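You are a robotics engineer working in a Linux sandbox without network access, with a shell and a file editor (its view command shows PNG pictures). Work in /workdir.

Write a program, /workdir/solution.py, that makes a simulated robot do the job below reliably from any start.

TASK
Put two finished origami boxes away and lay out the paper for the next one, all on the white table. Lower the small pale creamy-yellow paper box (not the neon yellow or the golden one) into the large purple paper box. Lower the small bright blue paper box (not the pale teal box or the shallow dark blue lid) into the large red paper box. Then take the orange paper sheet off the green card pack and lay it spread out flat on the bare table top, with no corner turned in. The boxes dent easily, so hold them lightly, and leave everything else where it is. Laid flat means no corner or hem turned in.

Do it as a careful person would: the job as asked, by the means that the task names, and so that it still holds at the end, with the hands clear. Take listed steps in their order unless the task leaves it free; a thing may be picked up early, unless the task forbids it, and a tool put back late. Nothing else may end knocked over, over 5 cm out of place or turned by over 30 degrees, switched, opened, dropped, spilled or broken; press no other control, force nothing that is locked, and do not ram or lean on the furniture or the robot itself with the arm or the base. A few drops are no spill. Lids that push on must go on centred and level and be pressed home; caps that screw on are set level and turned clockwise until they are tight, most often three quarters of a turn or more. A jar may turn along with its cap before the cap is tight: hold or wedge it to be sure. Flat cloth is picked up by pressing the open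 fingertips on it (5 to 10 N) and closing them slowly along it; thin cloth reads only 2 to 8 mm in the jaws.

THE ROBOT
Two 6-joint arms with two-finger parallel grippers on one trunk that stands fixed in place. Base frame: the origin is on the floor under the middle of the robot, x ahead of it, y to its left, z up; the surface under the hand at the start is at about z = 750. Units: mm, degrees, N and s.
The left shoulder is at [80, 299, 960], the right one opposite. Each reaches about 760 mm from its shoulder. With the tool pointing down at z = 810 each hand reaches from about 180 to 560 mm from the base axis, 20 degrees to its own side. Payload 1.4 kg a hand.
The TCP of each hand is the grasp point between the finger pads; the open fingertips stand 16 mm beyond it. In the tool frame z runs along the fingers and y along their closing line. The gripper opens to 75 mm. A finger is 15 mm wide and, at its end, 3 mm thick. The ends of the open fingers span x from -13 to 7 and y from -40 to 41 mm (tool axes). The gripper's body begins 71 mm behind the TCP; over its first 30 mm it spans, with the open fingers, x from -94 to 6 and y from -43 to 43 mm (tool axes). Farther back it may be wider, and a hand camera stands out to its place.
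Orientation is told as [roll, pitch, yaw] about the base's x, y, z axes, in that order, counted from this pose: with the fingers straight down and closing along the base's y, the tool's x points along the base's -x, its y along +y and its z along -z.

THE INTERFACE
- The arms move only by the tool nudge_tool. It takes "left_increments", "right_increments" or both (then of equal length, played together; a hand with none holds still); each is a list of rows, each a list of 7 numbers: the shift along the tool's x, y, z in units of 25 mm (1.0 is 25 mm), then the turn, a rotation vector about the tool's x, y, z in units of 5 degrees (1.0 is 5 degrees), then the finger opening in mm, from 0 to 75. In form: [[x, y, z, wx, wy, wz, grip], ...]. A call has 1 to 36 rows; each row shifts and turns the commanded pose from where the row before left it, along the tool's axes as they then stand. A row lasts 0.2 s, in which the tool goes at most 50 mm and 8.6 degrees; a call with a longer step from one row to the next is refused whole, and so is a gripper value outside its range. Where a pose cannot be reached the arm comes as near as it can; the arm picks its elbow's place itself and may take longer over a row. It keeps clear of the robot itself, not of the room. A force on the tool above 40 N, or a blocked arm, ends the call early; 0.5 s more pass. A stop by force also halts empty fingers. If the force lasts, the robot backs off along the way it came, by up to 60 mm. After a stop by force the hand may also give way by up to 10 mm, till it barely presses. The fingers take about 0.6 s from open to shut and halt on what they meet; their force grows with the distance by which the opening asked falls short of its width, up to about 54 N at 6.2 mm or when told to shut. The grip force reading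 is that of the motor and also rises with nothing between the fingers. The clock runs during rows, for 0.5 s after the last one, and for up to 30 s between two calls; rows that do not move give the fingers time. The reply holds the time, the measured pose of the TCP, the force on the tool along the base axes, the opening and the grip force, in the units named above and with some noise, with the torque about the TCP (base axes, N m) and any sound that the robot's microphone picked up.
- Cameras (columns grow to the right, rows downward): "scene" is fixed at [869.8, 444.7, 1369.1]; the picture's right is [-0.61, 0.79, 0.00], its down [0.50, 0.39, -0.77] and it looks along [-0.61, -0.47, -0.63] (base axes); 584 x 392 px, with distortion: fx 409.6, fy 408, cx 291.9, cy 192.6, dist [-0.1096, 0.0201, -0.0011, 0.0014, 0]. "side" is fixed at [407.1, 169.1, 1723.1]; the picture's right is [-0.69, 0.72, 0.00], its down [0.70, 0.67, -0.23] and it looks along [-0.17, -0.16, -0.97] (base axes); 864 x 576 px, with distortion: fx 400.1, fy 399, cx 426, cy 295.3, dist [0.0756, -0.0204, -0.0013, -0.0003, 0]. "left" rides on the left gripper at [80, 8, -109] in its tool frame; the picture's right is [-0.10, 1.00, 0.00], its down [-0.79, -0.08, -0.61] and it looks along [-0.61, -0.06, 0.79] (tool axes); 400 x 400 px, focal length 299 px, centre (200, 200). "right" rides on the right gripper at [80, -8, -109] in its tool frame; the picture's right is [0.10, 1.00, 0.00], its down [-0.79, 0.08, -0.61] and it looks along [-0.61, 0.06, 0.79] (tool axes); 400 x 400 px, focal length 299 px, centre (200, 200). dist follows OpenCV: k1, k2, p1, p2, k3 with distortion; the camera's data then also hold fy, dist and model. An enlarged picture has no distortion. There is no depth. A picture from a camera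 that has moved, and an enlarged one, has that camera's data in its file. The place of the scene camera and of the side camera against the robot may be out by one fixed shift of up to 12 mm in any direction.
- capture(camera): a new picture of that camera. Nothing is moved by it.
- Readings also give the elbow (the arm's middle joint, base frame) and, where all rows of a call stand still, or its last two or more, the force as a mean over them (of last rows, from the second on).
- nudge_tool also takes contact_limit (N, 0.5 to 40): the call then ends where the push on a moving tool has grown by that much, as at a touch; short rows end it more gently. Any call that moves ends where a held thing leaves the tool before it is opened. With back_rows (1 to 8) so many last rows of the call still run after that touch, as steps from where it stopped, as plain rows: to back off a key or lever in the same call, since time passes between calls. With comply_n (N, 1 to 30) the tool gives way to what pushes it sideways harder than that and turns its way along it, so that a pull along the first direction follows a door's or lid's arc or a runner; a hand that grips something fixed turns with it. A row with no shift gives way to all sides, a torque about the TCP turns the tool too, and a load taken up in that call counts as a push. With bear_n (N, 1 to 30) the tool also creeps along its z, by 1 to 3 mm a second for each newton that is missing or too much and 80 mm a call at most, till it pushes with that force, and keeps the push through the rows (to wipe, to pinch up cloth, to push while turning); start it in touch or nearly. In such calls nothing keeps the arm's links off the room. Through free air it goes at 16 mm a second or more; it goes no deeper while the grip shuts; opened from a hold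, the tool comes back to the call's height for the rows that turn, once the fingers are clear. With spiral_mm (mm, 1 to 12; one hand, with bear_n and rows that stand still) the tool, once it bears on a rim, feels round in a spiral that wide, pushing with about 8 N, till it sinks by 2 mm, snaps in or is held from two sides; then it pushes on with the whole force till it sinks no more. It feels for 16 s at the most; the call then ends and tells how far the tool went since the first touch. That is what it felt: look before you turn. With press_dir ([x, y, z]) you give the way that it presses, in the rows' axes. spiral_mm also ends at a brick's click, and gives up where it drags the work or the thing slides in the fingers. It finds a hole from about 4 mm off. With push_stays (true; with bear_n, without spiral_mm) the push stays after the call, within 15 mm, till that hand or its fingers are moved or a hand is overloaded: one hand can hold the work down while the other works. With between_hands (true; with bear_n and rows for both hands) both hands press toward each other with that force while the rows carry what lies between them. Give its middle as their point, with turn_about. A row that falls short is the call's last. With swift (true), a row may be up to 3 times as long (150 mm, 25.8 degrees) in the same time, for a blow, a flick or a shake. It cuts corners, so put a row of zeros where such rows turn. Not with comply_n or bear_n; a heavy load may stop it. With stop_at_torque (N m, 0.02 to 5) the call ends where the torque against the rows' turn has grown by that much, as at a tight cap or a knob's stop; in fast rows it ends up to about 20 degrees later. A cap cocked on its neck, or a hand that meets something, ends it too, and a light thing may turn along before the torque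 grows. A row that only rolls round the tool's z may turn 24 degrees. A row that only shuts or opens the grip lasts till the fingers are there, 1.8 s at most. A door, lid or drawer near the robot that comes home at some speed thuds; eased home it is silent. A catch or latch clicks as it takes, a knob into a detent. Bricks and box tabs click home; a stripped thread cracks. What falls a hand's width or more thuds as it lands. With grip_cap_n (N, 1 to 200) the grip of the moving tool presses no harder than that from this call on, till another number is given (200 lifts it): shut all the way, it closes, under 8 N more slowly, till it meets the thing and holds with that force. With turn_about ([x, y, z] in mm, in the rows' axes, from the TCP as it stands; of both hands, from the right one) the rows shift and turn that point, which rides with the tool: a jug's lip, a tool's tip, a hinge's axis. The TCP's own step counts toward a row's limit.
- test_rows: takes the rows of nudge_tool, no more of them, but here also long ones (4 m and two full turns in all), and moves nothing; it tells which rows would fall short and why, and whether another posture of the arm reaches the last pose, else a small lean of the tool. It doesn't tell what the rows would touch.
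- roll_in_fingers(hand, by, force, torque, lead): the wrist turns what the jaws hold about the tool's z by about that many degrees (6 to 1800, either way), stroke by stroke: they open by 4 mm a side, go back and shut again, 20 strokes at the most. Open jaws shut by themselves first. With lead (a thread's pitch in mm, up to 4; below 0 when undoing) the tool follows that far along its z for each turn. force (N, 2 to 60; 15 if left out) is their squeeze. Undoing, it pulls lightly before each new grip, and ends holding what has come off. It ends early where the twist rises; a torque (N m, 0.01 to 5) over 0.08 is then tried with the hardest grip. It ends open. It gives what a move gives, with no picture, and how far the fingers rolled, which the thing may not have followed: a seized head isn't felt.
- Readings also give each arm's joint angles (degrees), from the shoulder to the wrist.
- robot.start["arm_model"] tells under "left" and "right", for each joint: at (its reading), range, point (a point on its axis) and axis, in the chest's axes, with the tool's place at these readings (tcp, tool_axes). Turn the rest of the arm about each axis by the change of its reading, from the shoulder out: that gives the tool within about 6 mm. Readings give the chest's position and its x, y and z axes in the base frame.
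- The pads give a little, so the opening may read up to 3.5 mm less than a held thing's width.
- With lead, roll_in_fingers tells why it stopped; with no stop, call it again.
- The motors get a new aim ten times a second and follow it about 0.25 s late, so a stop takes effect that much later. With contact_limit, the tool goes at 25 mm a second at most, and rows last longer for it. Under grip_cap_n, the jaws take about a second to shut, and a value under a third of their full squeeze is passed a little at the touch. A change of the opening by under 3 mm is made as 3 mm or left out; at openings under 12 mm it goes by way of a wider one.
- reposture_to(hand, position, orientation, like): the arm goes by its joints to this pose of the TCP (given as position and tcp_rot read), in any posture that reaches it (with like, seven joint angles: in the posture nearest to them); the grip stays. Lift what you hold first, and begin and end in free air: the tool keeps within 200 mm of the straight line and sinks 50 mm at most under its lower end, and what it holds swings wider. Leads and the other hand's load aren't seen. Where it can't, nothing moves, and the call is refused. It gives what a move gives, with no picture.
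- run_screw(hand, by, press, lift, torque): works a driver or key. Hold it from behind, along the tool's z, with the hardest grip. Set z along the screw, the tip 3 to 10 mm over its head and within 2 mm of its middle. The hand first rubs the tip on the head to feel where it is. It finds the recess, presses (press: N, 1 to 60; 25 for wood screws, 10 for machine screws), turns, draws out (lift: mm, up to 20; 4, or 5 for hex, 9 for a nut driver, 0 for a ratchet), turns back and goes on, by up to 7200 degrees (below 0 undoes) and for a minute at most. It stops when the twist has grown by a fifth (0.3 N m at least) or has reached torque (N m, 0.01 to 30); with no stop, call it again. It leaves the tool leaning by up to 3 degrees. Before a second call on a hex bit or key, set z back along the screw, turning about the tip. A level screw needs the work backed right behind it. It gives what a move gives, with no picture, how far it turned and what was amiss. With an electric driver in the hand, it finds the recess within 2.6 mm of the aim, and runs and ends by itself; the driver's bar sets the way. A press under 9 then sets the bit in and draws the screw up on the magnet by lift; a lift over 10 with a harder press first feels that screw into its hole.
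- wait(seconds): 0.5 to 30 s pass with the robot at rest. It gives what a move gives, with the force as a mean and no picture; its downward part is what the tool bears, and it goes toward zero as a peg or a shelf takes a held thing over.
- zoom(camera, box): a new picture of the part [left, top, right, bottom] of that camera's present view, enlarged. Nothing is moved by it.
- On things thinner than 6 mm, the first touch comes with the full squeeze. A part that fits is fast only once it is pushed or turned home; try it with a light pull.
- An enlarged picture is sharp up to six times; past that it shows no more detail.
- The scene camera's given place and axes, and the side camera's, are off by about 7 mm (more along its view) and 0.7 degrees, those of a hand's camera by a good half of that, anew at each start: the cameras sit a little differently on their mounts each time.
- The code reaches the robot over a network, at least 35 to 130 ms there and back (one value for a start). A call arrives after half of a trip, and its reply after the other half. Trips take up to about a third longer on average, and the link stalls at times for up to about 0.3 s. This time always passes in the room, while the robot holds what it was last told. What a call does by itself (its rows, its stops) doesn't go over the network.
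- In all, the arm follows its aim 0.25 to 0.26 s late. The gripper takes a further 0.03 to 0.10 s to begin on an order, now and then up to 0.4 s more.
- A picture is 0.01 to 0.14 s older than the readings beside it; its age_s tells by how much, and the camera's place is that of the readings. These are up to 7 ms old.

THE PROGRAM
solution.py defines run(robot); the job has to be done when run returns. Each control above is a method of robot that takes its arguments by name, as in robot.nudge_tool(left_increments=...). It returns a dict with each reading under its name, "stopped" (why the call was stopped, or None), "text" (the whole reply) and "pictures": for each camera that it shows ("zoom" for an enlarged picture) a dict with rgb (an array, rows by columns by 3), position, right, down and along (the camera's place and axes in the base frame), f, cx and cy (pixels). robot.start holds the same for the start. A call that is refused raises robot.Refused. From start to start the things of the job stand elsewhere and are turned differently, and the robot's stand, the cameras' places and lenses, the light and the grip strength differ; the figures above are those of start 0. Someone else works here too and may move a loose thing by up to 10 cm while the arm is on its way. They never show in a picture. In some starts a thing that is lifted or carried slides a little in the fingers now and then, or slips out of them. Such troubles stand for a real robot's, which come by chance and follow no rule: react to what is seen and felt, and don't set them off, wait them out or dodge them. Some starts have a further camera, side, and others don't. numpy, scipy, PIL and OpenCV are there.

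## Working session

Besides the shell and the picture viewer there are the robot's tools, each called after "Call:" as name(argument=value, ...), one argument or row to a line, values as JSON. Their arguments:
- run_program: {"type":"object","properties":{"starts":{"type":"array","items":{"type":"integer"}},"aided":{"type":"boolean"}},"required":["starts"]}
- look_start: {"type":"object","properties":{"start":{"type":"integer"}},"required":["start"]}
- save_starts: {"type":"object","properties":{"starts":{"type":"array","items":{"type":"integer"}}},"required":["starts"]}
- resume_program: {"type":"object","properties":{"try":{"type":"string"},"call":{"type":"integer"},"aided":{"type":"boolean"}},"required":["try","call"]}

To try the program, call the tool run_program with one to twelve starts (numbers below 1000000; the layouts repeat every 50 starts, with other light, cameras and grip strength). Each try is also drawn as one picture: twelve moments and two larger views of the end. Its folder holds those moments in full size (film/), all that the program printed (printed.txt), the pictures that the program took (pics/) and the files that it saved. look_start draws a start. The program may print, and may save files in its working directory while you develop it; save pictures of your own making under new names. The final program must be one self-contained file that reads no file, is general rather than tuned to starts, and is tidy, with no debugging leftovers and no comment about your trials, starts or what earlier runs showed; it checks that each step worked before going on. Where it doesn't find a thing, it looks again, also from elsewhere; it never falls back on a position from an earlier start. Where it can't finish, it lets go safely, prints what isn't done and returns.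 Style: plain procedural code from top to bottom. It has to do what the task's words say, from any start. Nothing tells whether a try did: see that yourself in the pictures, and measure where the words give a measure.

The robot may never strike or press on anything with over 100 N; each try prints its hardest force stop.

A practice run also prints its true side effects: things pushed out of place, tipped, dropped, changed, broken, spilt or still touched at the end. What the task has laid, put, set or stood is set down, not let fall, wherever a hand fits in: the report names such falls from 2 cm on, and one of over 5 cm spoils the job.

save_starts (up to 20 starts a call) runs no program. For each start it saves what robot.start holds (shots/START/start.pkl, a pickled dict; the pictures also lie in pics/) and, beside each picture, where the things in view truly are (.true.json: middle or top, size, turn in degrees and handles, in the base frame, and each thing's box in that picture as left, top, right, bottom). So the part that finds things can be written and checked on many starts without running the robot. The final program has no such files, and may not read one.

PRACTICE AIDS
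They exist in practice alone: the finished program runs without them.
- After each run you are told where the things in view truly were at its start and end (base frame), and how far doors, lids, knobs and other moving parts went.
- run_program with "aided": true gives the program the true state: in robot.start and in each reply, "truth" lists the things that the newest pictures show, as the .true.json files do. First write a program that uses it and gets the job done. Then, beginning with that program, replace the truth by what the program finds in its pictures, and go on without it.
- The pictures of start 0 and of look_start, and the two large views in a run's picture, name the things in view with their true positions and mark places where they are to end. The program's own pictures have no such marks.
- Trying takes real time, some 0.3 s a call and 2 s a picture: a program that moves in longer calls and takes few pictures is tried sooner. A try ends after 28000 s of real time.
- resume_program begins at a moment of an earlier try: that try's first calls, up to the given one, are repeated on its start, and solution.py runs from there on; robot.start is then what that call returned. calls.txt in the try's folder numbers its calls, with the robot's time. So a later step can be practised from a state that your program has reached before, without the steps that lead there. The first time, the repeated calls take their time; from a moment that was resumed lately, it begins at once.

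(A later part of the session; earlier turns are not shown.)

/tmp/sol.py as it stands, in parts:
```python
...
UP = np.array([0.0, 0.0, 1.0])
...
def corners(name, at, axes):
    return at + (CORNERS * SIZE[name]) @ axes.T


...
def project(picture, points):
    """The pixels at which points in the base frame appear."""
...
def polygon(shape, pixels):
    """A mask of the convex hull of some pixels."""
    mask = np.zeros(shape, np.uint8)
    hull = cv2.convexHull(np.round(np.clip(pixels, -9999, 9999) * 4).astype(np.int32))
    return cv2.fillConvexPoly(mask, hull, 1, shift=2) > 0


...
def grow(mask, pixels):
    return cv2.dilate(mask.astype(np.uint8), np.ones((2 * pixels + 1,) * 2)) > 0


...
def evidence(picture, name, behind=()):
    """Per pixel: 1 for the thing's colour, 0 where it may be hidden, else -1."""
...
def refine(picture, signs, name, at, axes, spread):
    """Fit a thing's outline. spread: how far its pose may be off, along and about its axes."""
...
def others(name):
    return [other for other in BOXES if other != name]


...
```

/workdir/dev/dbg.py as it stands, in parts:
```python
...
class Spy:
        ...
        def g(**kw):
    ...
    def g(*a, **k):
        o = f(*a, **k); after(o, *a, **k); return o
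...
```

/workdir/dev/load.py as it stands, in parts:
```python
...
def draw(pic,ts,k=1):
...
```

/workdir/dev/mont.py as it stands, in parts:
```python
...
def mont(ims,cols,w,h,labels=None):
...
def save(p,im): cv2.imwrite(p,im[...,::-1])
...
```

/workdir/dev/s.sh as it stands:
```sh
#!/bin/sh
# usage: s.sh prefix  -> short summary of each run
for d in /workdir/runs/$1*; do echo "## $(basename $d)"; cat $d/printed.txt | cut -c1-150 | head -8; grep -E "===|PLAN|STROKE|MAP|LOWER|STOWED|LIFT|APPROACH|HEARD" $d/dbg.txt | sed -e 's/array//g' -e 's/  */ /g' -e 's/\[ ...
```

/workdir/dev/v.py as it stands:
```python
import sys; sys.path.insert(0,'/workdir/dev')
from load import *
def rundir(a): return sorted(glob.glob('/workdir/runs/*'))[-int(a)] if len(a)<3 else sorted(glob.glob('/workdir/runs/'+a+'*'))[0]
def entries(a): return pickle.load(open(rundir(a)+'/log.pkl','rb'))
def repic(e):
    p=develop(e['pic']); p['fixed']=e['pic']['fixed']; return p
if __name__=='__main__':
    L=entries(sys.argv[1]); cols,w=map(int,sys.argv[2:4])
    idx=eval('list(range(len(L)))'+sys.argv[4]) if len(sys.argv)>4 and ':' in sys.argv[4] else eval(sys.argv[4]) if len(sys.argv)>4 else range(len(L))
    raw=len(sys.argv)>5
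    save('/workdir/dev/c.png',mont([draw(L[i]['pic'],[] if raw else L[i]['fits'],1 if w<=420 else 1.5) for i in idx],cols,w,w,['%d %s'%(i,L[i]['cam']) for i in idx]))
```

Call:
run_program(
  starts=[109,111,146,104,105,142],
  aided=true,
)

```text
start 109: the program ran to its end; ended at 662 s after 383 calls; force stops 0; side effects: big box was pushed out of place; picture: runs/023_start109/film.png
truly, at the start (base frame, mm): pale yellow paper box middle [589.0, -191.0, 788.0], turned -110.0 degrees; purple large paper box middle [500.0, 60.0, 768.0], turned -38.0 degrees; blue paper box middle [565.0, -165.0, 763.0], turned -109.0 degrees; red large paper box middle [398.0, 4.0, 768.0], turned -167.0 degrees; orange paper sheet middle [198.0, -240.0, 763.0], its own corners [[191.0, -135.0, 763.0], [92.0, -248.0, 763.0], [205.0, -346.0, 763.0], [304.0, -233.0, 763.0]], 100% lying open; white craft table top [347.0, -276.0, 750.0], turned -135.0 degrees; sealed card pack middle [198.0, -240.0, 756.0], turned -135.0 degrees; pale green paper sheet middle [403.0, -332.0, 751.0], its own corners [[407.0, -226.0, 752.0], [297.0, -328.0, 754.0], [398.0, -438.0, 750.0], [509.0, -336.0, 750.0]], 100% lying open; pale teal paper box middle [546.0, -388.0, 788.0], turned -93.0 degrees; green paper box middle [514.0, -418.0, 763.0], turned -166.0 degrees; hot pink paper box middle [571.0, -346.0, 763.0], turned -152.0 degrees; golden yellow paper box middle [440.0, -486.0, 763.0], turned -180.0 degrees; neon yellow paper box middle [606.0, -236.0, 763.0], turned -107.0 degrees; bone folder middle [195.0, -555.0, 753.0], turned -51.0 degrees; coat button middle [629.0, -49.0, 752.0], turned -106.0 degrees; coat button middle [654.0, 11.0, 752.0], turned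 -69.0 degrees
truly, at the end (base frame, mm): pale yellow paper box middle [532.0, 214.0, 764.0], turned -56.0 degrees; purple large paper box middle [542.0, 215.0, 768.0], turned -55.0 degrees; blue paper box middle [402.0, 3.0, 764.0], turned -77.0 degrees; red large paper box middle [398.0, 0.0, 768.0], turned -166.0 degrees; orange paper sheet middle [259.0, -448.0, 750.0], its own corners [[246.0, -343.0, 750.0], [154.0, -461.0, 750.0], [272.0, -553.0, 750.0], [364.0, -435.0, 750.0]], 100% lying open; white craft table top [347.0, -276.0, 750.0], turned -135.0 degrees; bone folder middle [194.0, -555.0, 753.0], turned -52.0 degrees; pale green paper sheet middle [403.0, -332.0, 751.0], its own corners [[407.0, -226.0, 752.0], [297.0, -328.0, 754.0], [398.0, -438.0, 750.0], [509.0, -336.0, 750.0]], 100% lying open; golden yellow paper box middle [444.0, -473.0, 763.0], turned 164.0 degrees; sealed card pack middle [198.0, -240.0, 756.0], turned -135.0 degrees; rubber stamp middle [283.0, -707.0, 789.0], turned -125.0 degrees; green paper box middle [514.0, -418.0, 763.0], turned -166.0 degrees; pale teal paper box middle [546.0, -388.0, 788.0], turned -93.0 degrees; glue stick cap middle [382.0, -778.0, 830.0], turned -135.0 degrees; hot pink paper box middle [571.0, -346.0, 763.0], turned -152.0 degrees
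truly, parts that move: ink pad lid turns from 0 (shut) to 180 (open) degrees: 180 at the start, 180 to 180 on the way, 180 at the end
Not done: the orange sheet does not lie flat on the bare table.

start 111: the program ran to its end; ended at 452 s after 262 calls; force stops 0; side effects: none; picture: runs/023_start111/film.png
truly, at the start (base frame, mm): pale yellow paper box middle [554.0, -297.0, 788.0], turned -110.0 degrees; purple large paper box middle [395.0, -115.0, 768.0], turned 154.0 degrees; blue paper box middle [530.0, -271.0, 763.0], turned -109.0 degrees; red large paper box middle [218.0, -150.0, 768.0], turned -41.0 degrees; orange paper sheet middle [163.0, -346.0, 763.0], its own corners [[155.0, -241.0, 763.0], [57.0, -354.0, 763.0], [170.0, -452.0, 763.0], [269.0, -339.0, 763.0]], 100% lying open; white craft table top [311.0, -382.0, 750.0], turned -135.0 degrees; sealed card pack middle [163.0, -346.0, 756.0], turned -135.0 degrees; pale green paper sheet middle [367.0, -438.0, 751.0], its own corners [[372.0, -332.0, 752.0], [262.0, -434.0, 754.0], [363.0, -544.0, 750.0], [473.0, -443.0, 750.0]], 100% lying open; pale teal paper box middle [511.0, -494.0, 788.0], turned -93.0 degrees; green paper box middle [478.0, -524.0, 763.0], turned -166.0 degrees; hot pink paper box middle [536.0, -452.0, 763.0], turned -152.0 degrees; neon yellow paper box middle [571.0, -342.0, 763.0], turned -107.0 degrees; golden yellow paper box middle [405.0, -592.0, 763.0], turned -180.0 degrees; coat button middle [594.0, -155.0, 752.0], turned -106.0 degrees; coat button middle [619.0, -95.0, 752.0], turned -69.0 degrees; bone folder middle [159.0, -661.0, 753.0], turned -51.0 degrees
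truly, at the end (base frame, mm): pale yellow paper box middle [387.0, -118.0, 764.0], turned -114.0 degrees; purple large paper box middle [390.0, -114.0, 768.0], turned 154.0 degrees; blue paper box middle [214.0, -151.0, 764.0], turned -43.0 degrees; red large paper box middle [220.0, -151.0, 768.0], turned -42.0 degrees; orange paper sheet middle [235.0, -317.0, 763.0], its own corners [[226.0, -212.0, 762.0], [129.0, -326.0, 763.0], [244.0, -423.0, 762.0], [341.0, -309.0, 761.0]], 100% lying open; white craft table top [311.0, -382.0, 750.0], turned -135.0 degrees; pale green paper sheet middle [367.0, -438.0, 751.0], its own corners [[372.0, -332.0, 752.0], [262.0, -434.0, 754.0], [363.0, -544.0, 750.0], [473.0, -443.0, 750.0]], 100% lying open; sealed card pack middle [163.0, -346.0, 756.0], turned -135.0 degrees; golden yellow paper box middle [405.0, -592.0, 763.0], turned -180.0 degrees; pale teal paper box middle [511.0, -494.0, 788.0], turned -93.0 degrees; bone folder middle [159.0, -661.0, 753.0], turned -51.0 degrees; green paper box middle [478.0, -524.0, 763.0], turned -166.0 degrees; hot pink paper box middle [536.0, -452.0, 763.0], turned -152.0 degrees; neon yellow paper box middle [571.0, -342.0, 763.0], turned -107.0 degrees
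Not done: the orange sheet does not lie flat on the bare table.

start 146: the program ran to its end; ended at 384 s after 253 calls; force stops 0; side effects: big box was pushed out of place; picture: runs/023_start146/film.png
truly, at the start (base frame, mm): pale yellow paper box middle [554.0, -226.0, 788.0], turned -110.0 degrees; purple large paper box middle [566.0, 234.0, 768.0], turned -110.0 degrees; blue paper box middle [530.0, -200.0, 763.0], turned -109.0 degrees; red large paper box middle [356.0, -34.0, 768.0], turned 80.0 degrees; orange paper sheet middle [163.0, -276.0, 763.0], its own corners [[155.0, -170.0, 763.0], [57.0, -283.0, 763.0], [170.0, -382.0, 763.0], [268.0, -268.0, 763.0]], 100% lying open; white craft table top [311.0, -311.0, 750.0], turned -135.0 degrees; pale green paper sheet middle [367.0, -367.0, 751.0], its own corners [[372.0, -261.0, 752.0], [262.0, -363.0, 754.0], [363.0, -473.0, 750.0], [473.0, -372.0, 750.0]], 100% lying open; sealed card pack middle [163.0, -276.0, 756.0], turned -135.0 degrees; pale teal paper box middle [511.0, -423.0, 788.0], turned -93.0 degrees; neon yellow paper box middle [571.0, -271.0, 763.0], turned -107.0 degrees; hot pink paper box middle [536.0, -381.0, 763.0], turned -152.0 degrees; green paper box middle [478.0, -453.0, 763.0], turned -166.0 degrees; golden yellow paper box middle [405.0, -521.0, 763.0], turned -180.0 degrees; coat button middle [594.0, -85.0, 752.0], turned -106.0 degrees; coat button middle [619.0, -25.0, 752.0], turned -69.0 degrees; coat button middle [651.0, -141.0, 752.0], turned -48.0 degrees
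truly, at the end (base frame, mm): pale yellow paper box middle [440.0, 91.0, 764.0], turned -88.0 degrees; purple large paper box middle [442.0, 82.0, 768.0], turned -89.0 degrees; blue paper box middle [352.0, -36.0, 764.0], turned -100.0 degrees; red large paper box middle [351.0, -34.0, 768.0], turned 80.0 degrees; orange paper sheet middle [163.0, -276.0, 763.0], its own corners [[155.0, -170.0, 763.0], [57.0, -283.0, 763.0], [170.0, -382.0, 763.0], [268.0, -268.0, 763.0]], 100% lying open; white craft table top [311.0, -311.0, 750.0], turned -135.0 degrees; pale green paper sheet middle [367.0, -367.0, 751.0], its own corners [[372.0, -261.0, 752.0], [262.0, -363.0, 754.0], [363.0, -473.0, 750.0], [473.0, -372.0, 750.0]], 100% lying open; golden yellow paper box middle [405.0, -521.0, 763.0], turned -180.0 degrees; sealed card pack middle [163.0, -276.0, 756.0], turned -135.0 degrees; bone folder middle [159.0, -590.0, 753.0], turned -51.0 degrees; green paper box middle [478.0, -453.0, 763.0], turned -166.0 degrees; pale teal paper box middle [511.0, -423.0, 788.0], turned -93.0 degrees; hot pink paper box middle [536.0, -381.0, 763.0], turned -152.0 degrees; rubber stamp middle [248.0, -742.0, 789.0], turned -125.0 degrees; white paper lid middle [530.0, -615.0, 759.0], turned -144.0 degrees; glue stick cap middle [347.0, -813.0, 830.0], turned -135.0 degrees
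No way was found to slide the sheet to a bare spot.
Not done: the orange sheet does not lie flat on the bare table.

start 104: the program ran to its end; ended at 244 s after 178 calls; force stops 0; side effects: none; picture: runs/023_start104/film.png
truly, at the start (base frame, mm): pale yellow paper box middle [652.0, 231.0, 788.0], turned -65.0 degrees; purple large paper box middle [389.0, 399.0, 768.0], turned -55.0 degrees; blue paper box middle [616.0, 233.0, 763.0], turned -64.0 degrees; red large paper box middle [339.0, 129.0, 768.0], turned -63.0 degrees; orange paper sheet middle [410.0, -80.0, 763.0], its own corners [[330.0, -10.0, 763.0], [340.0, -160.0, 763.0], [490.0, -150.0, 763.0], [480.0, 0.0, 763.0]], 100% lying open; white craft table top [540.0, 0.0, 750.0], turned -90.0 degrees; sealed card pack middle [410.0, -80.0, 756.0], turned -90.0 degrees; coat button middle [555.0, 420.0, 752.0], turned -24.0 degrees; coat button middle [580.0, 360.0, 752.0], turned -61.0 degrees; coat button middle [540.0, 500.0, 752.0], turned -19.0 degrees; coat button middle [590.0, 470.0, 752.0], turned -40.0 degrees; coat button middle [620.0, 410.0, 752.0], turned -77.0 degrees; pale green paper sheet middle [620.0, 0.0, 751.0], its own corners [[548.0, 78.0, 752.0], [542.0, -72.0, 754.0], [691.0, -78.0, 750.0], [698.0, 72.0, 750.0]], 100% lying open; coat button middle [660.0, 360.0, 752.0], turned -3.0 degrees; eraser middle [580.0, 560.0, 756.0], turned -70.0 degrees; coat button middle [650.0, 465.0, 752.0], turned -56.0 degrees
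truly, at the end (base frame, mm): pale yellow paper box middle [384.0, 397.0, 764.0], turned -57.0 degrees; purple large paper box middle [385.0, 401.0, 768.0], turned -58.0 degrees; blue paper box middle [334.0, 129.0, 764.0], turned -59.0 degrees; red large paper box middle [336.0, 132.0, 768.0], turned -63.0 degrees; orange paper sheet middle [426.0, -333.0, 750.0], its own corners [[343.0, -266.0, 750.0], [359.0, -415.0, 750.0], [508.0, -400.0, 750.0], [493.0, -251.0, 750.0]], 100% lying open; white craft table top [540.0, 0.0, 750.0], turned -90.0 degrees; coat button middle [540.0, 500.0, 752.0], turned -19.0 degrees; coat button middle [555.0, 420.0, 752.0], turned -24.0 degrees

start 105: the program ran to its end; ended at 322 s after 208 calls; force stops 12, the hardest at 40 N; side effects: none; picture: runs/023_start105/film.png
truly, at the start (base frame, mm): pale yellow paper box middle [624.0, -297.0, 788.0], turned -110.0 degrees; purple large paper box middle [660.0, 17.0, 768.0], turned -11.0 degrees; blue paper box middle [600.0, -271.0, 763.0], turned -109.0 degrees; red large paper box middle [455.0, -37.0, 768.0], turned -178.0 degrees; orange paper sheet middle [233.0, -346.0, 763.0], its own corners [[226.0, -241.0, 763.0], [128.0, -354.0, 763.0], [241.0, -452.0, 763.0], [339.0, -339.0, 763.0]], 100% lying open; white craft table top [382.0, -382.0, 750.0], turned -135.0 degrees; sealed card pack middle [233.0, -346.0, 756.0], turned -135.0 degrees; pale green paper sheet middle [438.0, -438.0, 751.0], its own corners [[443.0, -332.0, 752.0], [332.0, -434.0, 754.0], [434.0, -544.0, 750.0], [544.0, -443.0, 750.0]], 100% lying open; pale teal paper box middle [582.0, -494.0, 788.0], turned -93.0 degrees; neon yellow paper box middle [642.0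, -342.0, 763.0], turned -107.0 degrees; green paper box middle [549.0, -524.0, 763.0], turned -166.0 degrees; hot pink paper box middle [606.0, -452.0, 763.0], turned -152.0 degrees; golden yellow paper box middle [476.0, -592.0, 763.0], turned -180.0 degrees
truly, at the end (base frame, mm): pale yellow paper box middle [654.0, 16.0, 764.0], turned -11.0 degrees; purple large paper box middle [658.0, 18.0, 768.0], turned -10.0 degrees; blue paper box middle [454.0, -38.0, 764.0], turned -87.0 degrees; red large paper box middle [454.0, -40.0, 768.0], turned -176.0 degrees; orange paper sheet middle [510.0, -223.0, 750.0], its own corners [[506.0, -117.0, 750.0], [404.0, -227.0, 750.0], [515.0, -329.0, 750.0], [616.0, -218.0, 750.0]], 100% lying open; white craft table top [382.0, -382.0, 750.0], turned -135.0 degrees; coat button middle [735.0, -28.0, 752.0], turned -64.0 degrees; coat button middle [689.0, -95.0, 752.0], turned -69.0 degrees; coat button middle [750.0, -85.0, 752.0], turned -85.0 degrees; coat button middle [665.0, -155.0, 752.0], turned -106.0 degrees; eraser middle [806.0, -14.0, 756.0], turned -115.0 degrees; sealed card pack middle [233.0, -346.0, 756.0], turned -135.0 degrees; coat button middle [728.0, -148.0, 752.0], turned -122.0 degrees; coat button middle [788.0, -131.0, 752.0], turned -101.0 degrees; pale green paper sheet middle [438.0, -438.0, 751.0], its own corners [[443.0, -332.0, 752.0], [332.0, -434.0, 754.0], [434.0, -544.0, 750.0], [544.0, -443.0, 750.0]], 100% lying open; coat button middle [721.0, -212.0, 752.0], turned -48.0 degrees
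The box has slipped out of the fingers.
The left hand stopped: stopped in row 5 (left hand): the force on the tool passed its limit at 40 N (the readings are from after the stop); the commanded pose is now the measured one
No arm can bring the pale yellow box to the purple one.
Not done: the pale yellow box is not in the purple box.
The left hand stopped: stopped in row 5 (left hand): the force on the tool passed its limit at 40 N (the readings are from after the stop); the commanded pose is now the measured one
The left hand stopped: stopped in row 5 (left hand): the force on the tool passed its limit at 40 N (the readings are from after the stop); the commanded pose is now the measured one
The left hand stopped: stopped in row 5 (left hand): the force on the tool passed its limit at 40 N (the readings are from after the stop); the commanded pose is now the measured one
The left hand stopped: stopped in row 5 (left hand): the force on the tool passed its limit at 40 N (the readings are from after the stop); the commanded pose is now the measured one
The left hand stopped: stopped in row 5 (left hand): the force on the tool passed its limit at 40 N (the readings are from after the stop); the commanded pose is now the measured one
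The left hand stopped: stopped in row 4 (left hand): the force on the tool passed its limit at 40 N (the readings are from after the stop); the commanded pose is now the measured one
The left hand stopped: stopped in row 3 (left hand): the force on the tool passed its limit at 40 N (the readings are from after the stop); the commanded pose is now the measured one
The left hand stopped: stopped in row 4 (left hand): the force on the tool passed its limit at 40 N (the readings are from after the stop); the commanded pose is now the measured one
The left hand stopped: stopped in row 5 (left hand): the force on the tool passed its limit at 40 N (the readings are from after the stop); the commanded pose is now the measured one
The left hand stopped: stopped in row 5 (left hand): the force on the tool passed its limit at 40 N (the readings are from after the stop); the commanded pose is now the measured one
The left hand stopped: stopped in row 5 (left hand): the force on the tool passed its limit at 40 N (the readings are from after the stop); the commanded pose is now the measured one

start 142: the program ran to its end; ended at 318 s after 193 calls; force stops 1, the hardest at 40 N; side effects: none; picture: runs/023_start142/film.png
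truly, at the start (base frame, mm): pale yellow paper box middle [589.0, -262.0, 788.0], turned -110.0 degrees; purple large paper box middle [655.0, 140.0, 768.0], turned 25.0 degrees; blue paper box middle [565.0, -235.0, 763.0], turned -109.0 degrees; red large paper box middle [421.0, -30.0, 768.0], turned 81.0 degrees; orange paper sheet middle [198.0, -311.0, 763.0], its own corners [[191.0, -205.0, 763.0], [92.0, -319.0, 763.0], [205.0, -417.0, 763.0], [304.0, -304.0, 763.0]], 100% lying open; white craft table top [346.0, -346.0, 750.0], turned -135.0 degrees; sealed card pack middle [198.0, -311.0, 756.0], turned -135.0 degrees; pale green paper sheet middle [403.0, -403.0, 751.0], its own corners [[407.0, -297.0, 752.0], [297.0, -398.0, 754.0], [398.0, -509.0, 750.0], [509.0, -407.0, 750.0]], 100% lying open; pale teal paper box middle [546.0, -459.0, 788.0], turned -93.0 degrees; green paper box middle [514.0, -489.0, 763.0], turned -166.0 degrees; hot pink paper box middle [571.0, -416.0, 763.0], turned -152.0 degrees; golden yellow paper box middle [440.0, -557.0, 763.0], turned -180.0 degrees; neon yellow paper box middle [606.0, -307.0, 763.0], turned -107.0 degrees; bone folder middle [194.0, -626.0, 753.0], turned -51.0 degrees; coat button middle [629.0, -120.0, 752.0], turned -106.0 degrees
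truly, at the end (base frame, mm): pale yellow paper box middle [650.0, 144.0, 764.0], turned 22.0 degrees; purple large paper box middle [647.0, 145.0, 768.0], turned 21.0 degrees; blue paper box middle [414.0, -30.0, 764.0], turned -11.0 degrees; red large paper box middle [420.0, -33.0, 768.0], turned 82.0 degrees; orange paper sheet middle [38.0, -646.0, 750.0], its own corners [[-24.0, -560.0, 750.0], [-49.0, -707.0, 750.0], [99.0, -732.0, 750.0], [124.0, -584.0, 750.0]], 100% lying open; white craft table top [346.0, -346.0, 750.0], turned -135.0 degrees; sealed card pack middle [198.0, -311.0, 756.0], turned -135.0 degrees; pale green paper sheet middle [403.0, -403.0, 751.0], its own corners [[407.0, -297.0, 752.0], [297.0, -398.0, 754.0], [398.0, -509.0, 750.0], [509.0, -407.0, 750.0]], 100% lying open; bone folder middle [194.0, -626.0, 753.0], turned -51.0 degrees; golden yellow paper box middle [440.0, -557.0, 763.0], turned -180.0 degrees; green paper box middle [514.0, -489.0, 763.0], turned -166.0 degrees; pale teal paper box middle [546.0, -459.0, 788.0], turned -93.0 degrees; hot pink paper box middle [571.0, -416.0, 763.0], turned -152.0 degrees; rubber stamp middle [283.0, -778.0, 789.0], turned -125.0 degrees
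truly, parts that move: ink pad lid turns from 0 (shut) to 180 (open) degrees: 180 at the start, 180 to 180 on the way, 180 at the end
The right hand stopped: stopped in row 4 (right hand): the force on the tool passed its limit at 40 N (the readings are from after the stop); the commanded pose is now the measured one
```

```bash
cd /workdir && dev/s.sh 023_start109 14 | tail -1; cat > dev/g.sh <<'EOF'
#!/bin/sh
# usage: g.sh run from to [pattern] : dbg lines between call numbers
awk -v a=$2 -v b=$3 '{split(substr($1,2),p,"|"); if (p[1]+0>=a && p[1]+0<=b) print}' /workdir/runs/$1/dbg.txt | grep -E "${4:-.}" | sed -e 's/array//g' -e 's/  */ /g' -e 's/\[\([0-9]*\)|\([0-9]*\)\.[0-9]\]/\1|/' -e 's/\[ /[/g' -e 's/ \]/]/g' -e 's/pale yellow/py/' | cut -c1-${5:-200}
EOF
chmod +x dev/g.sh; dev/g.sh 023_start109 14 75 "hold|follow|INSIDE|fingers|LOWER|find|HEARD"
```

```text
4|9 PLAN pale yellow right h -20 side -1 lean 32 cost 0.41 ('purple', ([498.5, 61.9, 757.2]));17|25 APPROACH True True;21|29 LIFT ok;39|53 LOWER True held;52|72 STOWED False;52|72 PLAN pale yellow left h -39 side -1 lean 18 cost 0.13 ('purple', ([503.9, 64.4, 767.7]));66|92 APPROACH True True;70|97 LIFT ok;73|102 LOWER False held;75|103 LOWER False held;79|105 LOWER False held;81|106 LOWER False held;98|128 LOWER True held;109|145 STOWED True;
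15| follow #4 py [591.4 -189.4 779.4] yaw -18 up [-1. -0.3] m 0.98 s 0.94 TRUE [589.0, -191.0] yaw -20 tilt 0 z [775.0, 801.0]
17| follow #5 py [590. -189.2 779.2] yaw -18 up [-1. 0.5] m 0.97 s 0.85 TRUE [589.0, -191.0] yaw -20 tilt 0 z [775.0, 801.0]
18| fingers 1.5 1.6 4.0
21| hold #6 tip in box [5.3 -26.6 8.9] pitch 30 F 3.9 py [591.3 -190.7 818.6] yaw -19 up [-1.8 0.2] m 0.97 s 0.86 TRUE [589.0, -192.0] yaw -20 tilt 1 z [813.0, 839.0]
24| hold #7 tip in box [4.6 -25.6 9.2] pitch 30 F 4.2 py [484.4 42.7 827.8] yaw -38 up [-0.6 -0.1] m 0.96 s 0.86 TRUE [484.0, 34.0] yaw -39 tilt 2 z [822.0, 850.0]
24| follow #7 purple [502.9 69.8 756.6] yaw -36 up [-1.7 -0.] m 0.97 s 0.74 TRUE [500.0, 60.0] yaw -38 tilt 0 z [750.0, 786.0]
27| hold #8 tip in box [4.9 -25.2 9.] pitch 30 F 3.9 py [501.9 71.5 809.8] yaw -36 up [-1.6 -0.4] m 0.96 s 0.86 TRUE [501.0, 62.0] yaw -37 tilt 2 z [804.0, 831.0]
27| follow #8 purple [503.2 68.7 755.9] yaw -37 up [-2.7 -0.4] m 0.98 s 0.83 TRUE [500.0, 60.0] yaw -38 tilt 0 z [750.0, 786.0]
32| hold #9 tip in box [4.7 -25. 9.1] pitch 30 F 3.8 py [502. 69.9 803.] yaw -37 up [-2.8 -0.4] m 0.96 s 0.86 TRUE [501.0, 61.0] yaw -38 tilt 0 z [797.0, 823.0]
32| follow #9 purple [503.3 68.6 757.] yaw -38 up [-3.1 -0.1] m 0.98 s 0.75 TRUE [500.0, 60.0] yaw -38 tilt 0 z [750.0, 786.0]
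35| hold #10 tip in box [5.6 -25.4 9.2] pitch 29 F 3.8 py [500.5 69.1 781.9] yaw -37 up [-3.7 -0.7] m 0.98 s 0.82 TRUE [500.0, 60.0] yaw -38 tilt 0 z [777.0, 803.0]
39| LOWER True held
40| fingers 6.5 7.2 0.0
45| fingers 26 26.0 0.1
50| find purple [503.9 64.4 767.7] yaw -35 up [0.2 -0.] m 0.86 s 0.41 TRUE [502.0, 55.0] yaw -34 tilt 0 z [750.0, 786.0]
52| follow #14 purple [506.4 64.2 772.3] yaw -35 up [0.3 -0.6] m 0.83 s 0.48 TRUE [502.0, 55.0] yaw -34 tilt 0 z [750.0, 786.0]
52| INSIDE False TRUE [501.0, 57.0] yaw -37 tilt 0 z [751.0, 777.0] TRUE [502.0, 55.0] yaw -34 tilt 0 z [750.0, 786.0]
52| follow #14 purple [501.6 55. 769.2] yaw -34 up [0.7 -0.] m 0.78 s 0.40 TRUE [502.0, 55.0] yaw -34 tilt 0 z [750.0, 786.0]
52| INSIDE None TRUE [501.0, 57.0] yaw -37 tilt 0 z [751.0, 777.0] TRUE [502.0, 55.0] yaw -34 tilt 0 z [750.0, 786.0]
52| find py [499.5 58.4 763.] yaw -39 up [-0. -0.] m 0.96 s 0.90 TRUE [501.0, 57.0] yaw -37 tilt 0 z [751.0, 777.0]
55| follow #15 py [506.3 37.8 762.5] yaw -39 up [-0. 0.] m 1.00 s 0.75 TRUE [501.0, 57.0] yaw -37 tilt 0 z [751.0, 777.0]
59| follow #16 py [501.4 40.4 760.9] yaw -39 up [-0.1 0.1] m 1.00 s 0.73 TRUE [501.0, 57.0] yaw -37 tilt 0 z [751.0, 777.0]
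63| follow #17 py [499.5 42.2 760.1] yaw -38 up [-0.1 0.2] m 0.99 s 0.62 TRUE [501.0, 57.0] yaw -37 tilt 0 z [751.0, 777.0]
66| follow #18 py [498.9 41.4 759.9] yaw -38 up [-0.1 0.2] m 0.99 s 0.47 TRUE [501.0, 57.0] yaw -37 tilt 0 z [751.0, 777.0]
67| fingers 1.5 2.8 11.1
70| hold #19 tip in box [-11.2 -25.9 2.7] pitch 41 F 10.7 py [507.5 35.7 819.6] yaw -37 up [18.6 -12.3] m 0.86 s 0.75 TRUE [500.0, 57.0] yaw -37 tilt 1 z [807.0, 834.0]
73| hold #20 tip in box [-12.3 -26.3 2.8] pitch 40 F 10.7 py [479.2 81. 842.2] yaw -34 up [-0.8 0.5] m 0.87 s 0.76 TRUE [469.0, 99.0] yaw -35 tilt 23 z [809.0, 853.0]
73| follow #20 None
73| LOWER False held
75| hold #21 tip in box [-13. -26.1 3.2] pitch 40 F 11.0 py [479.4 82.8 840.7] yaw -34 up [-0.7 0.4] m 0.86 s 0.76 TRUE [468.0, 102.0] yaw -35 tilt 23 z [808.0, 853.0]
75| follow #21 None
75| LOWER False held
```

```bash
cd /workdir && python3 dev/v.py 023_start109 3 450 '[11,12,13,14,18,19]'
```

```text
(no output)
```

View /workdir/dev/c.png

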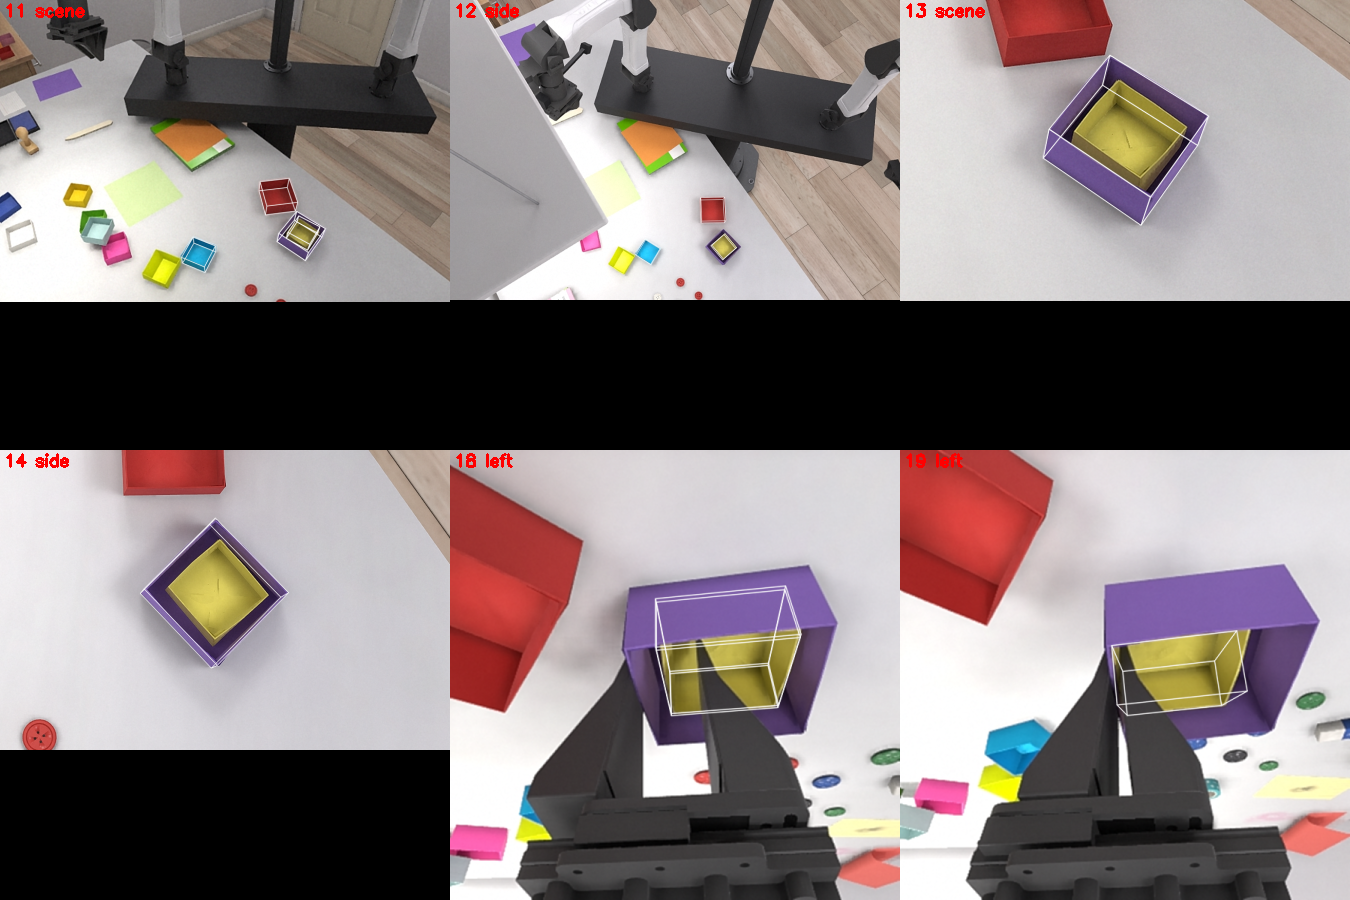

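```bash
cd /workdir && dev/s.sh 023_start146 22 | tail -1;  dev/s.sh 023_start105 16 | tail -1; dev/g.sh 023_start105 14 75 "hold|INSIDE|fingers|LOWER|find|HEARD|STOPP" 170 | head -40
```

```text
4|9 PLAN pale yellow right h -21 side -1 lean 12 cost 0.08 ('pale yellow', ([465., 0., 750.]));14|27 APPROACH True True;18|32 LIFT ok;29|44 LOWER True held;37|58 PLAN pale yellow left h -28 side -1 lean 18 cost 0.13 ('purple', ([572.1, 241.1, 759.2]));52|78 APPROACH True True;62|96 LIFT ok;76|112 LOWER True held;101|152 STOWED False;101|152 PLAN pale yellow left h -21 side 1 lean 18 cost 0.22 ('purple', ([552.9, 239.6, 739.2]));112|165 APPROACH True True;116|170 LIFT ok;119|176 LOWER False held;121|177 LOWER False held;125|180 LOWER False held;127|181 LOWER False held;141|199 LOWER True held;156|219 STOWED True;156|219 === STOW pale yellow True;159|225 PLAN blue right h 71 side 1 lean 6 cost 0.01 ('red', ([361.4, -26.6, 752.7]));170|241 APPROACH True True;174|246 LIFT ok;
4|9 PLAN pale yellow right h -19 side -1 lean 24 cost 0.28 ('pale yellow', ([ 420., -180., 750.]));15|40 APPROACH True True;19|45 LIFT ok;33|62 LOWER True held;41|75 PLAN pale yellow left h -28 side 1 lean 44 cost 1.01 ('purple', ([657.7, 15.6, 752.7]));57|98 APPROACH True True;61|103 LIFT ok;84|135 LOWER False SLIPPED;94|145 STOWED False;94|145 PLAN pale yellow None None;94|145 === STOW pale yellow False;97|147 PLAN blue right h -18 side -1 lean 18 cost 0.20 ('red', ([446.8, -38.6, 745.2]));118|173 APPROACH True True;121|177 LIFT ok;138|197 LOWER True held;150|212 STOWED True;
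16| fingers 1.5 1.6 5.4
19| hold #6 tip in box [1.2 -27. 8.9] pitch 26 F 5.2 py [625.5 -299.1 817.4] yaw -19 up [2.2 -0.9] m 0.97 s 0.83 TRUE [625.0, -298.0] yaw -20 tilt 0 z [819.0, 845.0]
22| hold #7 tip in box [-0. -25.9 9.1] pitch 25 F 5.1 py [409.5 -196.7 821.5] yaw -30 up [-1. -0.5] m 0.95 s 0.82 TRUE [408.0, -201.0] yaw -31 tilt 2 z [822.0, 850.0]
25| hold #8 tip in box [0. -25.4 8.8] pitch 25 F 5.3 py [420. -178.2 803.9] yaw -30 up [-0.4 -0.3] m 0.94 s 0.81 TRUE [418.0, -182.0] yaw -30 tilt 1 z [805.0, 832.0]
27| hold #9 tip in box [0.3 -25.5 8.5] pitch 25 F 5.2 py [420.1 -179.3 797.2] yaw -31 up [-0.2 0.1] m 0.95 s 0.81 TRUE [418.0, -182.0] yaw -30 tilt 1 z [798.0, 825.0]
30| hold #10 tip in box [0.2 -25.6 8.4] pitch 25 F 4.8 py [420.3 -179.7 772.8] yaw -30 up [-0.6 0.1] m 0.95 s 0.81 TRUE [418.0, -182.0] yaw -30 tilt 1 z [774.0, 801.0]
33| LOWER True held
34| fingers 6.5 7.0 0.1
37| fingers 26 26.0 0.1
41| find purple [657.7 15.6 752.7] yaw -11 up [0.1 -0.2] m 0.95 s 0.99 TRUE [660.0, 17.0] yaw -11 tilt 0 z [750.0, 786.0]
41| find py [415.2 -185.4 751.9] yaw -28 up [-0.2 0.1] m 0.87 s 0.94 TRUE [415.0, -182.0] yaw -30 tilt 0 z [750.0, 775.0]
58| fingers 1.5 2.2 9.1
61| hold #17 tip in box [8. 26. 8.] pitch 41 F 9.0 py [402. -201.7 819.3] yaw -26 up [1.4 8.8] m 0.97 s 0.89 TRUE [415.0, -180.0] yaw -28 tilt 4 z [797.0, 827.0]
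64| hold #18 tip in box [9.9 26.7 8.9] pitch 44 F 8.9 py [620.7 17.7 824.4] yaw -10 up [-1.2 1.2] m 0.97 s 0.91 TRUE [622.0, 30.0] yaw -13 tilt 4 z [806.0, 837.0]
66| hold #19 tip in box [9.6 25.8 9.3] pitch 43 F 9.2 py [664.8 -2. 821.9] yaw -10 up [-3.9 3.4] m 0.96 s 0.91 TRUE [659.0, 12.0] yaw -13 tilt 2 z [804.0, 831.0]
69| hold #20 tip in box [9.9 25.6 9.2] pitch 44 F 8.7 py [668.1 -1.8 817.8] yaw -8 up [-6. 5.1] m 0.95 s 0.91 TRUE [666.0, 12.0] yaw -10 tilt 2 z [797.0, 825.0]
74| hold #21 tip in box [10.1 25.7 8.6] pitch 44 F 8.3 py [663.9 -2.2 815.4] yaw -9 up [-3.2 5.] m 0.96 s 0.91 TRUE [659.0, 12.0] yaw -11 tilt 0 z [798.0, 824.0]
```

```bash
cd /workdir && dev/g.sh 023_start105 60 97 "move|follow|hold None|hold #2[2-9]|INSIDE|fingers|LOWER|find|HEARD|STOPP" 170 | head -50; python3 dev/v.py 023_start105 4 340 '[18,19,21,22,23,24,25,26,27,28,29,30]'
```

```text
60| move l [421.3 -183.2 823.2] err [-0.7 2.5 0.5] [-0.3 0.4 0.2] 
63| move l [634.6 43.7 832.7] err [0.4 -1.3 0.4] [0.2 0.2 -0.2] 
64| follow #18 purple [663.4 -0.9 766.5] yaw -9 up [0.5 3.2] m 0.95 s 0.79 TRUE [660.0, 17.0] yaw -11 tilt 0 z [750.0, 786.0]
65| move l [676.5 23. 830.] err [1.3 -0.6 0.7] [-0.1 -0.3 0.8] 
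66| follow #19 purple [667.6 -1.5 768.1] yaw -8 up [-2. 4.2] m 0.98 s 0.91 TRUE [660.0, 17.0] yaw -11 tilt 0 z [750.0, 786.0]
68| move l [679.5 22. 825.1] err [0.8 1. 1.] [-0.3 -0.3 -0.7] 
69| follow #20 purple [664.5 -1. 769.7] yaw -8 up [-3.2 5.1] m 0.98 s 0.90 TRUE [660.0, 17.0] yaw -11 tilt 0 z [750.0, 786.0]
73| move l [677.4 22.1 824.1] err [-0.2 0.3 -1.5] [-0.1 0.2 0.1] 
74| follow #21 purple [667.6 -1. 768.3] yaw -8 up [-3.7 5.3] m 0.98 s 0.89 TRUE [660.0, 17.0] yaw -11 tilt 0 z [750.0, 786.0]
78| move l [680.6 22.1 822.2] err [-0.4 0.9 -2.5] [-0.1 0.1 0.1] 
79| hold #22 tip in box [10. 25.7 8.9] pitch 44 F 9.1 py [667.1 -1.7 812.] yaw -8 up [-3.7 5.] m 0.96 s 0.91 TRUE [662.0, 13.0] yaw -11 tilt 0 z [792.0, 818.0]
79| follow #22 purple [667.9 -1.3 769.8] yaw -8 up [-3.6 5.2] m 0.98 s 0.86 TRUE [660.0, 17.0] yaw -11 tilt 0 z [750.0, 786.0]
83| move l [680.8 22. 800.9] err [-5.3 2.9 -17.5] [-0.4 1.8 0.4] 
84| hold None TRUE [657.0, 15.0] yaw -11 tilt 2 z [757.0, 784.0]
84| LOWER False SLIPPED
85| fingers 6.5 6.4 0.1
88| move l [674.6 25.2 832.2] err [0.3 -1. 2.3] [0.2 -0.2 -0.1] 
89| fingers 26 26.4 0.0
90| move l [675.9 24.8 860.] err [-14.1 6.3 -38.] [-1. 4.4 0.9] STOPPED stopped in row 5 (left hand): the force on the tool passed its limit at 40 N (the readings are fro
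92| find purple [653.1 16.9 749.9] yaw -10 up [0.1 -0.4] m 0.78 s 0.41 TRUE [658.0, 18.0] yaw -10 tilt 0 z [750.0, 786.0]
94| follow #27 purple [653.7 15.9 752.1] yaw -10 up [0.7 0.1] m 0.80 s 0.48 TRUE [658.0, 18.0] yaw -10 tilt 0 z [750.0, 786.0]
94| INSIDE False TRUE [654.0, 16.0] yaw -11 tilt 0 z [751.0, 777.0] TRUE [658.0, 18.0] yaw -10 tilt 0 z [750.0, 786.0]
94| follow #27 purple [656.3 17.4 751.3] yaw -11 up [0.6 0.1] m 0.89 s 0.37 TRUE [658.0, 18.0] yaw -10 tilt 0 z [750.0, 786.0]
94| INSIDE None TRUE [654.0, 16.0] yaw -11 tilt 0 z [751.0, 777.0] TRUE [658.0, 18.0] yaw -10 tilt 0 z [750.0, 786.0]
94| find py [656.9 12.1 763.] yaw 0 up [0. 0.] m 0.99 s 0.61 TRUE [654.0, 16.0] yaw -11 tilt 0 z [751.0, 777.0]
95| move l [661.8 31.1 860.] err [-3.7 1.1 -20.3] [0. 0.1 0.2] STOPPED stopped in row 5 (left hand): the force on the tool passed its limit at 40 N (the readings are from
97| find red [446.8 -38.6 745.2] yaw 2 up [0.1 -0.3] m 0.91 s 0.96 TRUE [455.0, -37.0] yaw 2 tilt 0 z [750.0, 786.0]
97| find blue [594.2 -273.3 743.3] yaw -18 up [-0.2 -0.1] m 0.90 s 0.96 TRUE [600.0, -271.0] yaw -19 tilt 0 z [750.0, 775.0]
```

View /workdir/dev/c.png

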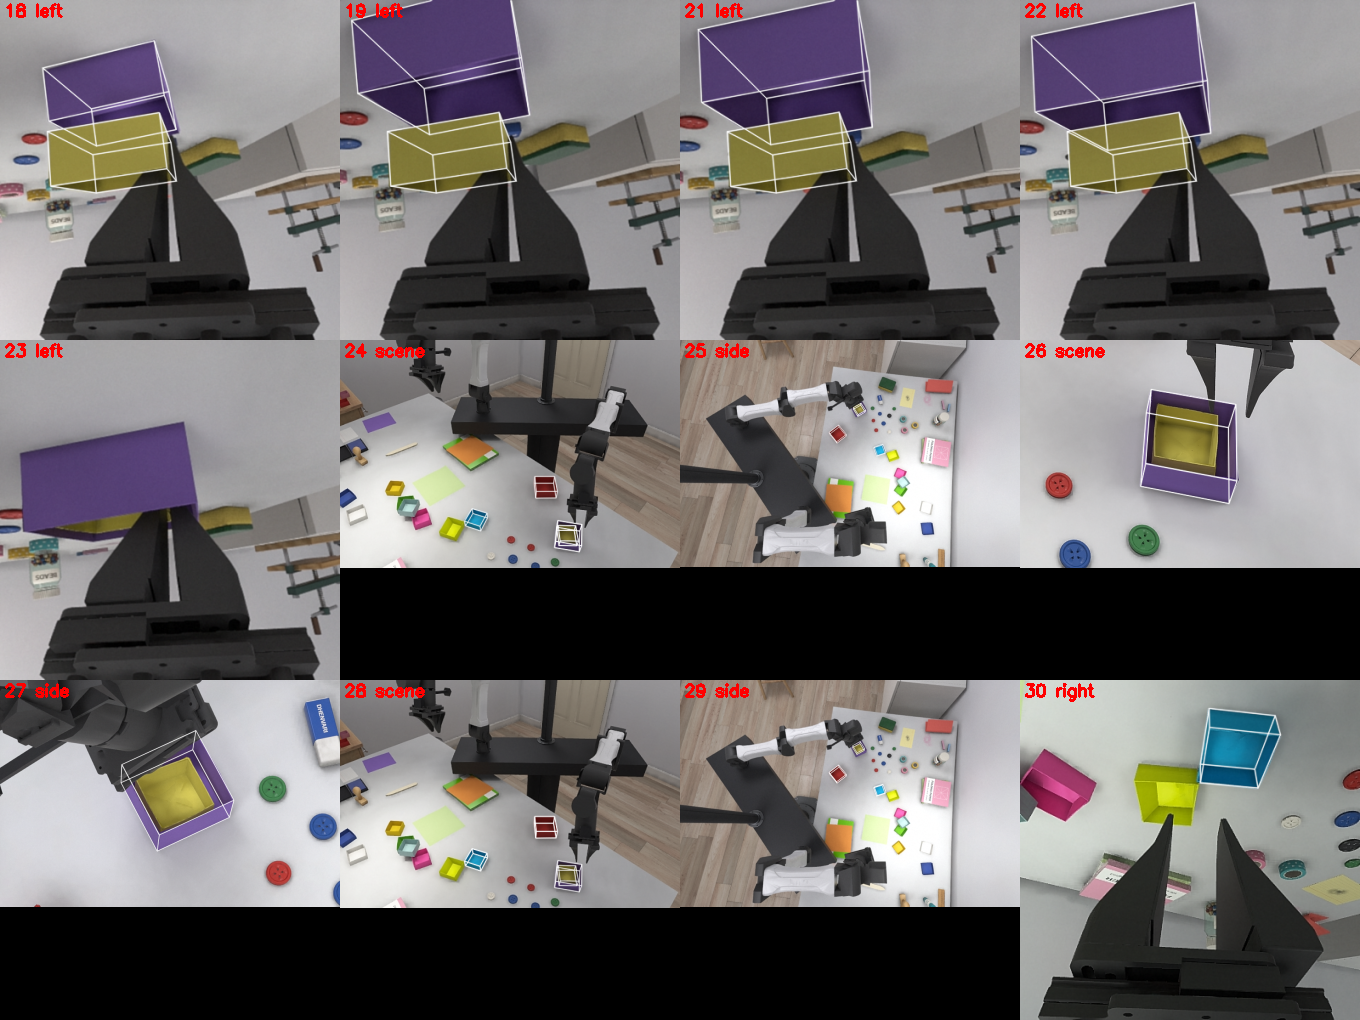

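```bash
cd /workdir && python3 - <<'EOF'
import sys; sys.path.insert(0,'dev')
from v import *
L=entries('023_start105')
for i in (17,18,19,21,22,23,24,28): r=L[i]['reading']; print(i,L[i]['n'],r['left_position'],r['left_force'],r['left_joint angles'],r['left_tcp_rot'])
L=entries('023_start142')
EOF
sed -n '80,96p' runs/023_start105/calls.txt | cut -c1-220; grep -n "STOPP" runs/023_start142/dbg.txt | cut -c1-200; dev/s.sh 023_start142 | tail -1
```

```text
17 61 [409.2, -173.9, 833.1] [0.4, -1.8, -3.8] [56.3, 50.3, 0.0, 74.5, 13.5, 106.1, 25.5] [-7.9, -43.6, -21.5]
18 64 [621.8, 44.7, 842.3] [-3.2, 2.1, 0.1] [27.2, 56.3, 0.0, 61.6, 18.6, 102.7, 9.0] [4.0, -44.8, -14.8]
19 66 [664.2, 24.9, 839.2] [-9.8, 4.3, 0.3] [27.0, 70.2, 0.0, 37.2, 26.0, 102.7, 9.8] [2.1, -47.9, -12.6]
21 74 [663.6, 24.8, 831.2] [-16.0, 7.0, 1.3] [26.8, 70.3, 0.0, 38.4, 24.9, 102.1, 11.7] [-0.4, -47.6, -9.7]
22 79 [666.5, 25.5, 828.1] [4.3, -2.9, -0.8] [26.6, 71.0, 0.0, 38.0, 24.2, 102.0, 11.6] [-0.5, -48.0, -9.5]
23 84 [662.1, 27.2, 792.3] [8.9, -4.5, -0.3] [26.6, 73.9, 0.0, 39.3, 21.8, 101.9, 11.6] [0.1, -46.2, -10.0]
24 91 [649.1, 33.1, 831.9] [9.4, -4.2, -2.5] [26.6, 72.6, 0.0, 30.6, 36.3, 101.8, 11.6] [1.7, -41.8, -11.2]
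28 96 [645.4, 34.2, 849.6] [9.3, -5.3, 0.0] [26.7, 70.7, 0.0, 30.3, 38.7, 101.8, 11.6] [1.8, -41.7, -11.4]
80 132.0 s nudge_tool
81 133.2 s nudge_tool
82 134.3 s nudge_tool
83 135.7 s nudge_tool
84 135.8 s capture
85 136.8 s nudge_tool
86 139.8 s nudge_tool
87 141.0 s nudge_tool
88 142.3 s nudge_tool
89 143.3 s nudge_tool
90 145.0 s nudge_tool
91 145.1 s capture
92 145.2 s capture
93 145.8 s zoom
94 145.9 s zoom
95 147.9 s nudge_tool
96 148.0 s capture
4|9 PLAN pale yellow right h -20 side -1 lean 24 cost 0.23 ('pale yellow', ([ 420., -180., 750.]));16|37 APPROACH True True;26|50 LIFT ok;38|66 LOWER True held;46|80 PLAN pale yellow left h -33 side 1 lean 44 cost 0.78 ('purple', ([665.3, 144.8, 760.4]));57|98 APPROACH True True;61|104 LIFT ok;85|134 LOWER True held;101|163 STOWED True;101|163 === STOW pale yellow True;105|171 PLAN blue right h -18 side -1 lean 18 cost 0.13 ('red', ([429.4, -22.6, 752.7]));119|189 APPROACH True True;123|195 LIFT ok;138|215 LOWER True held;152|236 STOWED True;152|236 === STOW blue True;157|242 MAP clear False room -75.0 best 24.0;157|242 STROKE ('right', -90, ([ 234.6, -273.8, 762.5]), ([ 222.6, -370.4, 762.5]), 10);160|251 STROKE ('right', -90, ([ 233.8, -265.4, 761.2]), ([ 221.8, -362. , 761.2]), 10);173|274 MAP clear False room 6.0 best 28.5;173|274 STROKE ('right', -135, ([ 110. , -579.7, 750. ]), ([ 35. , -649.7, 750. ]), 10);176|284 STROKE ('right', -135, ([ 111.7, -580.3, 756.8]), ([ 36.6, -650.3, 756.8]), 10);193|316 MAP clear True room 15.0 best 28.5;193|316 === SHEET True;
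```

```bash
cd /workdir && cat > dev/t13.py <<'EOF'
import sys; sys.path.insert(0,'/workdir/dev')
from v import *
ims=[];lab=[]
for r,i,name,large in [('023_start109',13,'pale yellow','purple'),('023_start105',26,'pale yellow','purple')]:
    e=entries(r)[i]; p=repic(e); seat=[f for f in e['fits'] if f['name']==large][-1]
    rim = corners(seat["name"], seat["at"], seat["axes"])[1::2]
    mouth = polygon(p["hue"].shape, project(p, rim))
    s0=evidence(p,large,others(large))
    signs = evidence(p, name); signs[grow(~mouth, 2) & (signs < 0)] = 0
    fit = refine(p, signs, name, seat["at"] + UP, seat["axes"], (6, 6, 1, 1, 1, 10))
    print(r,fit['match'],fit['seen'],seat['match'])
    g=lambda s:np.repeat(((s+1)*127).astype(np.uint8)[...,None],3,2)
    ims+=[draw(p,[seat,fit]),g(s0),g(signs)]; lab+=[r,'large','small']
save('dev/c.png',mont(ims,3,450,300,lab))
EOF
python3 dev/t13.py
```

```text
023_start109 0.8376811594202899 0.7360640540452674 0.8282432785173584
023_start105 0.8357942973523421 0.7278081723478597 0.7958877570151865
```

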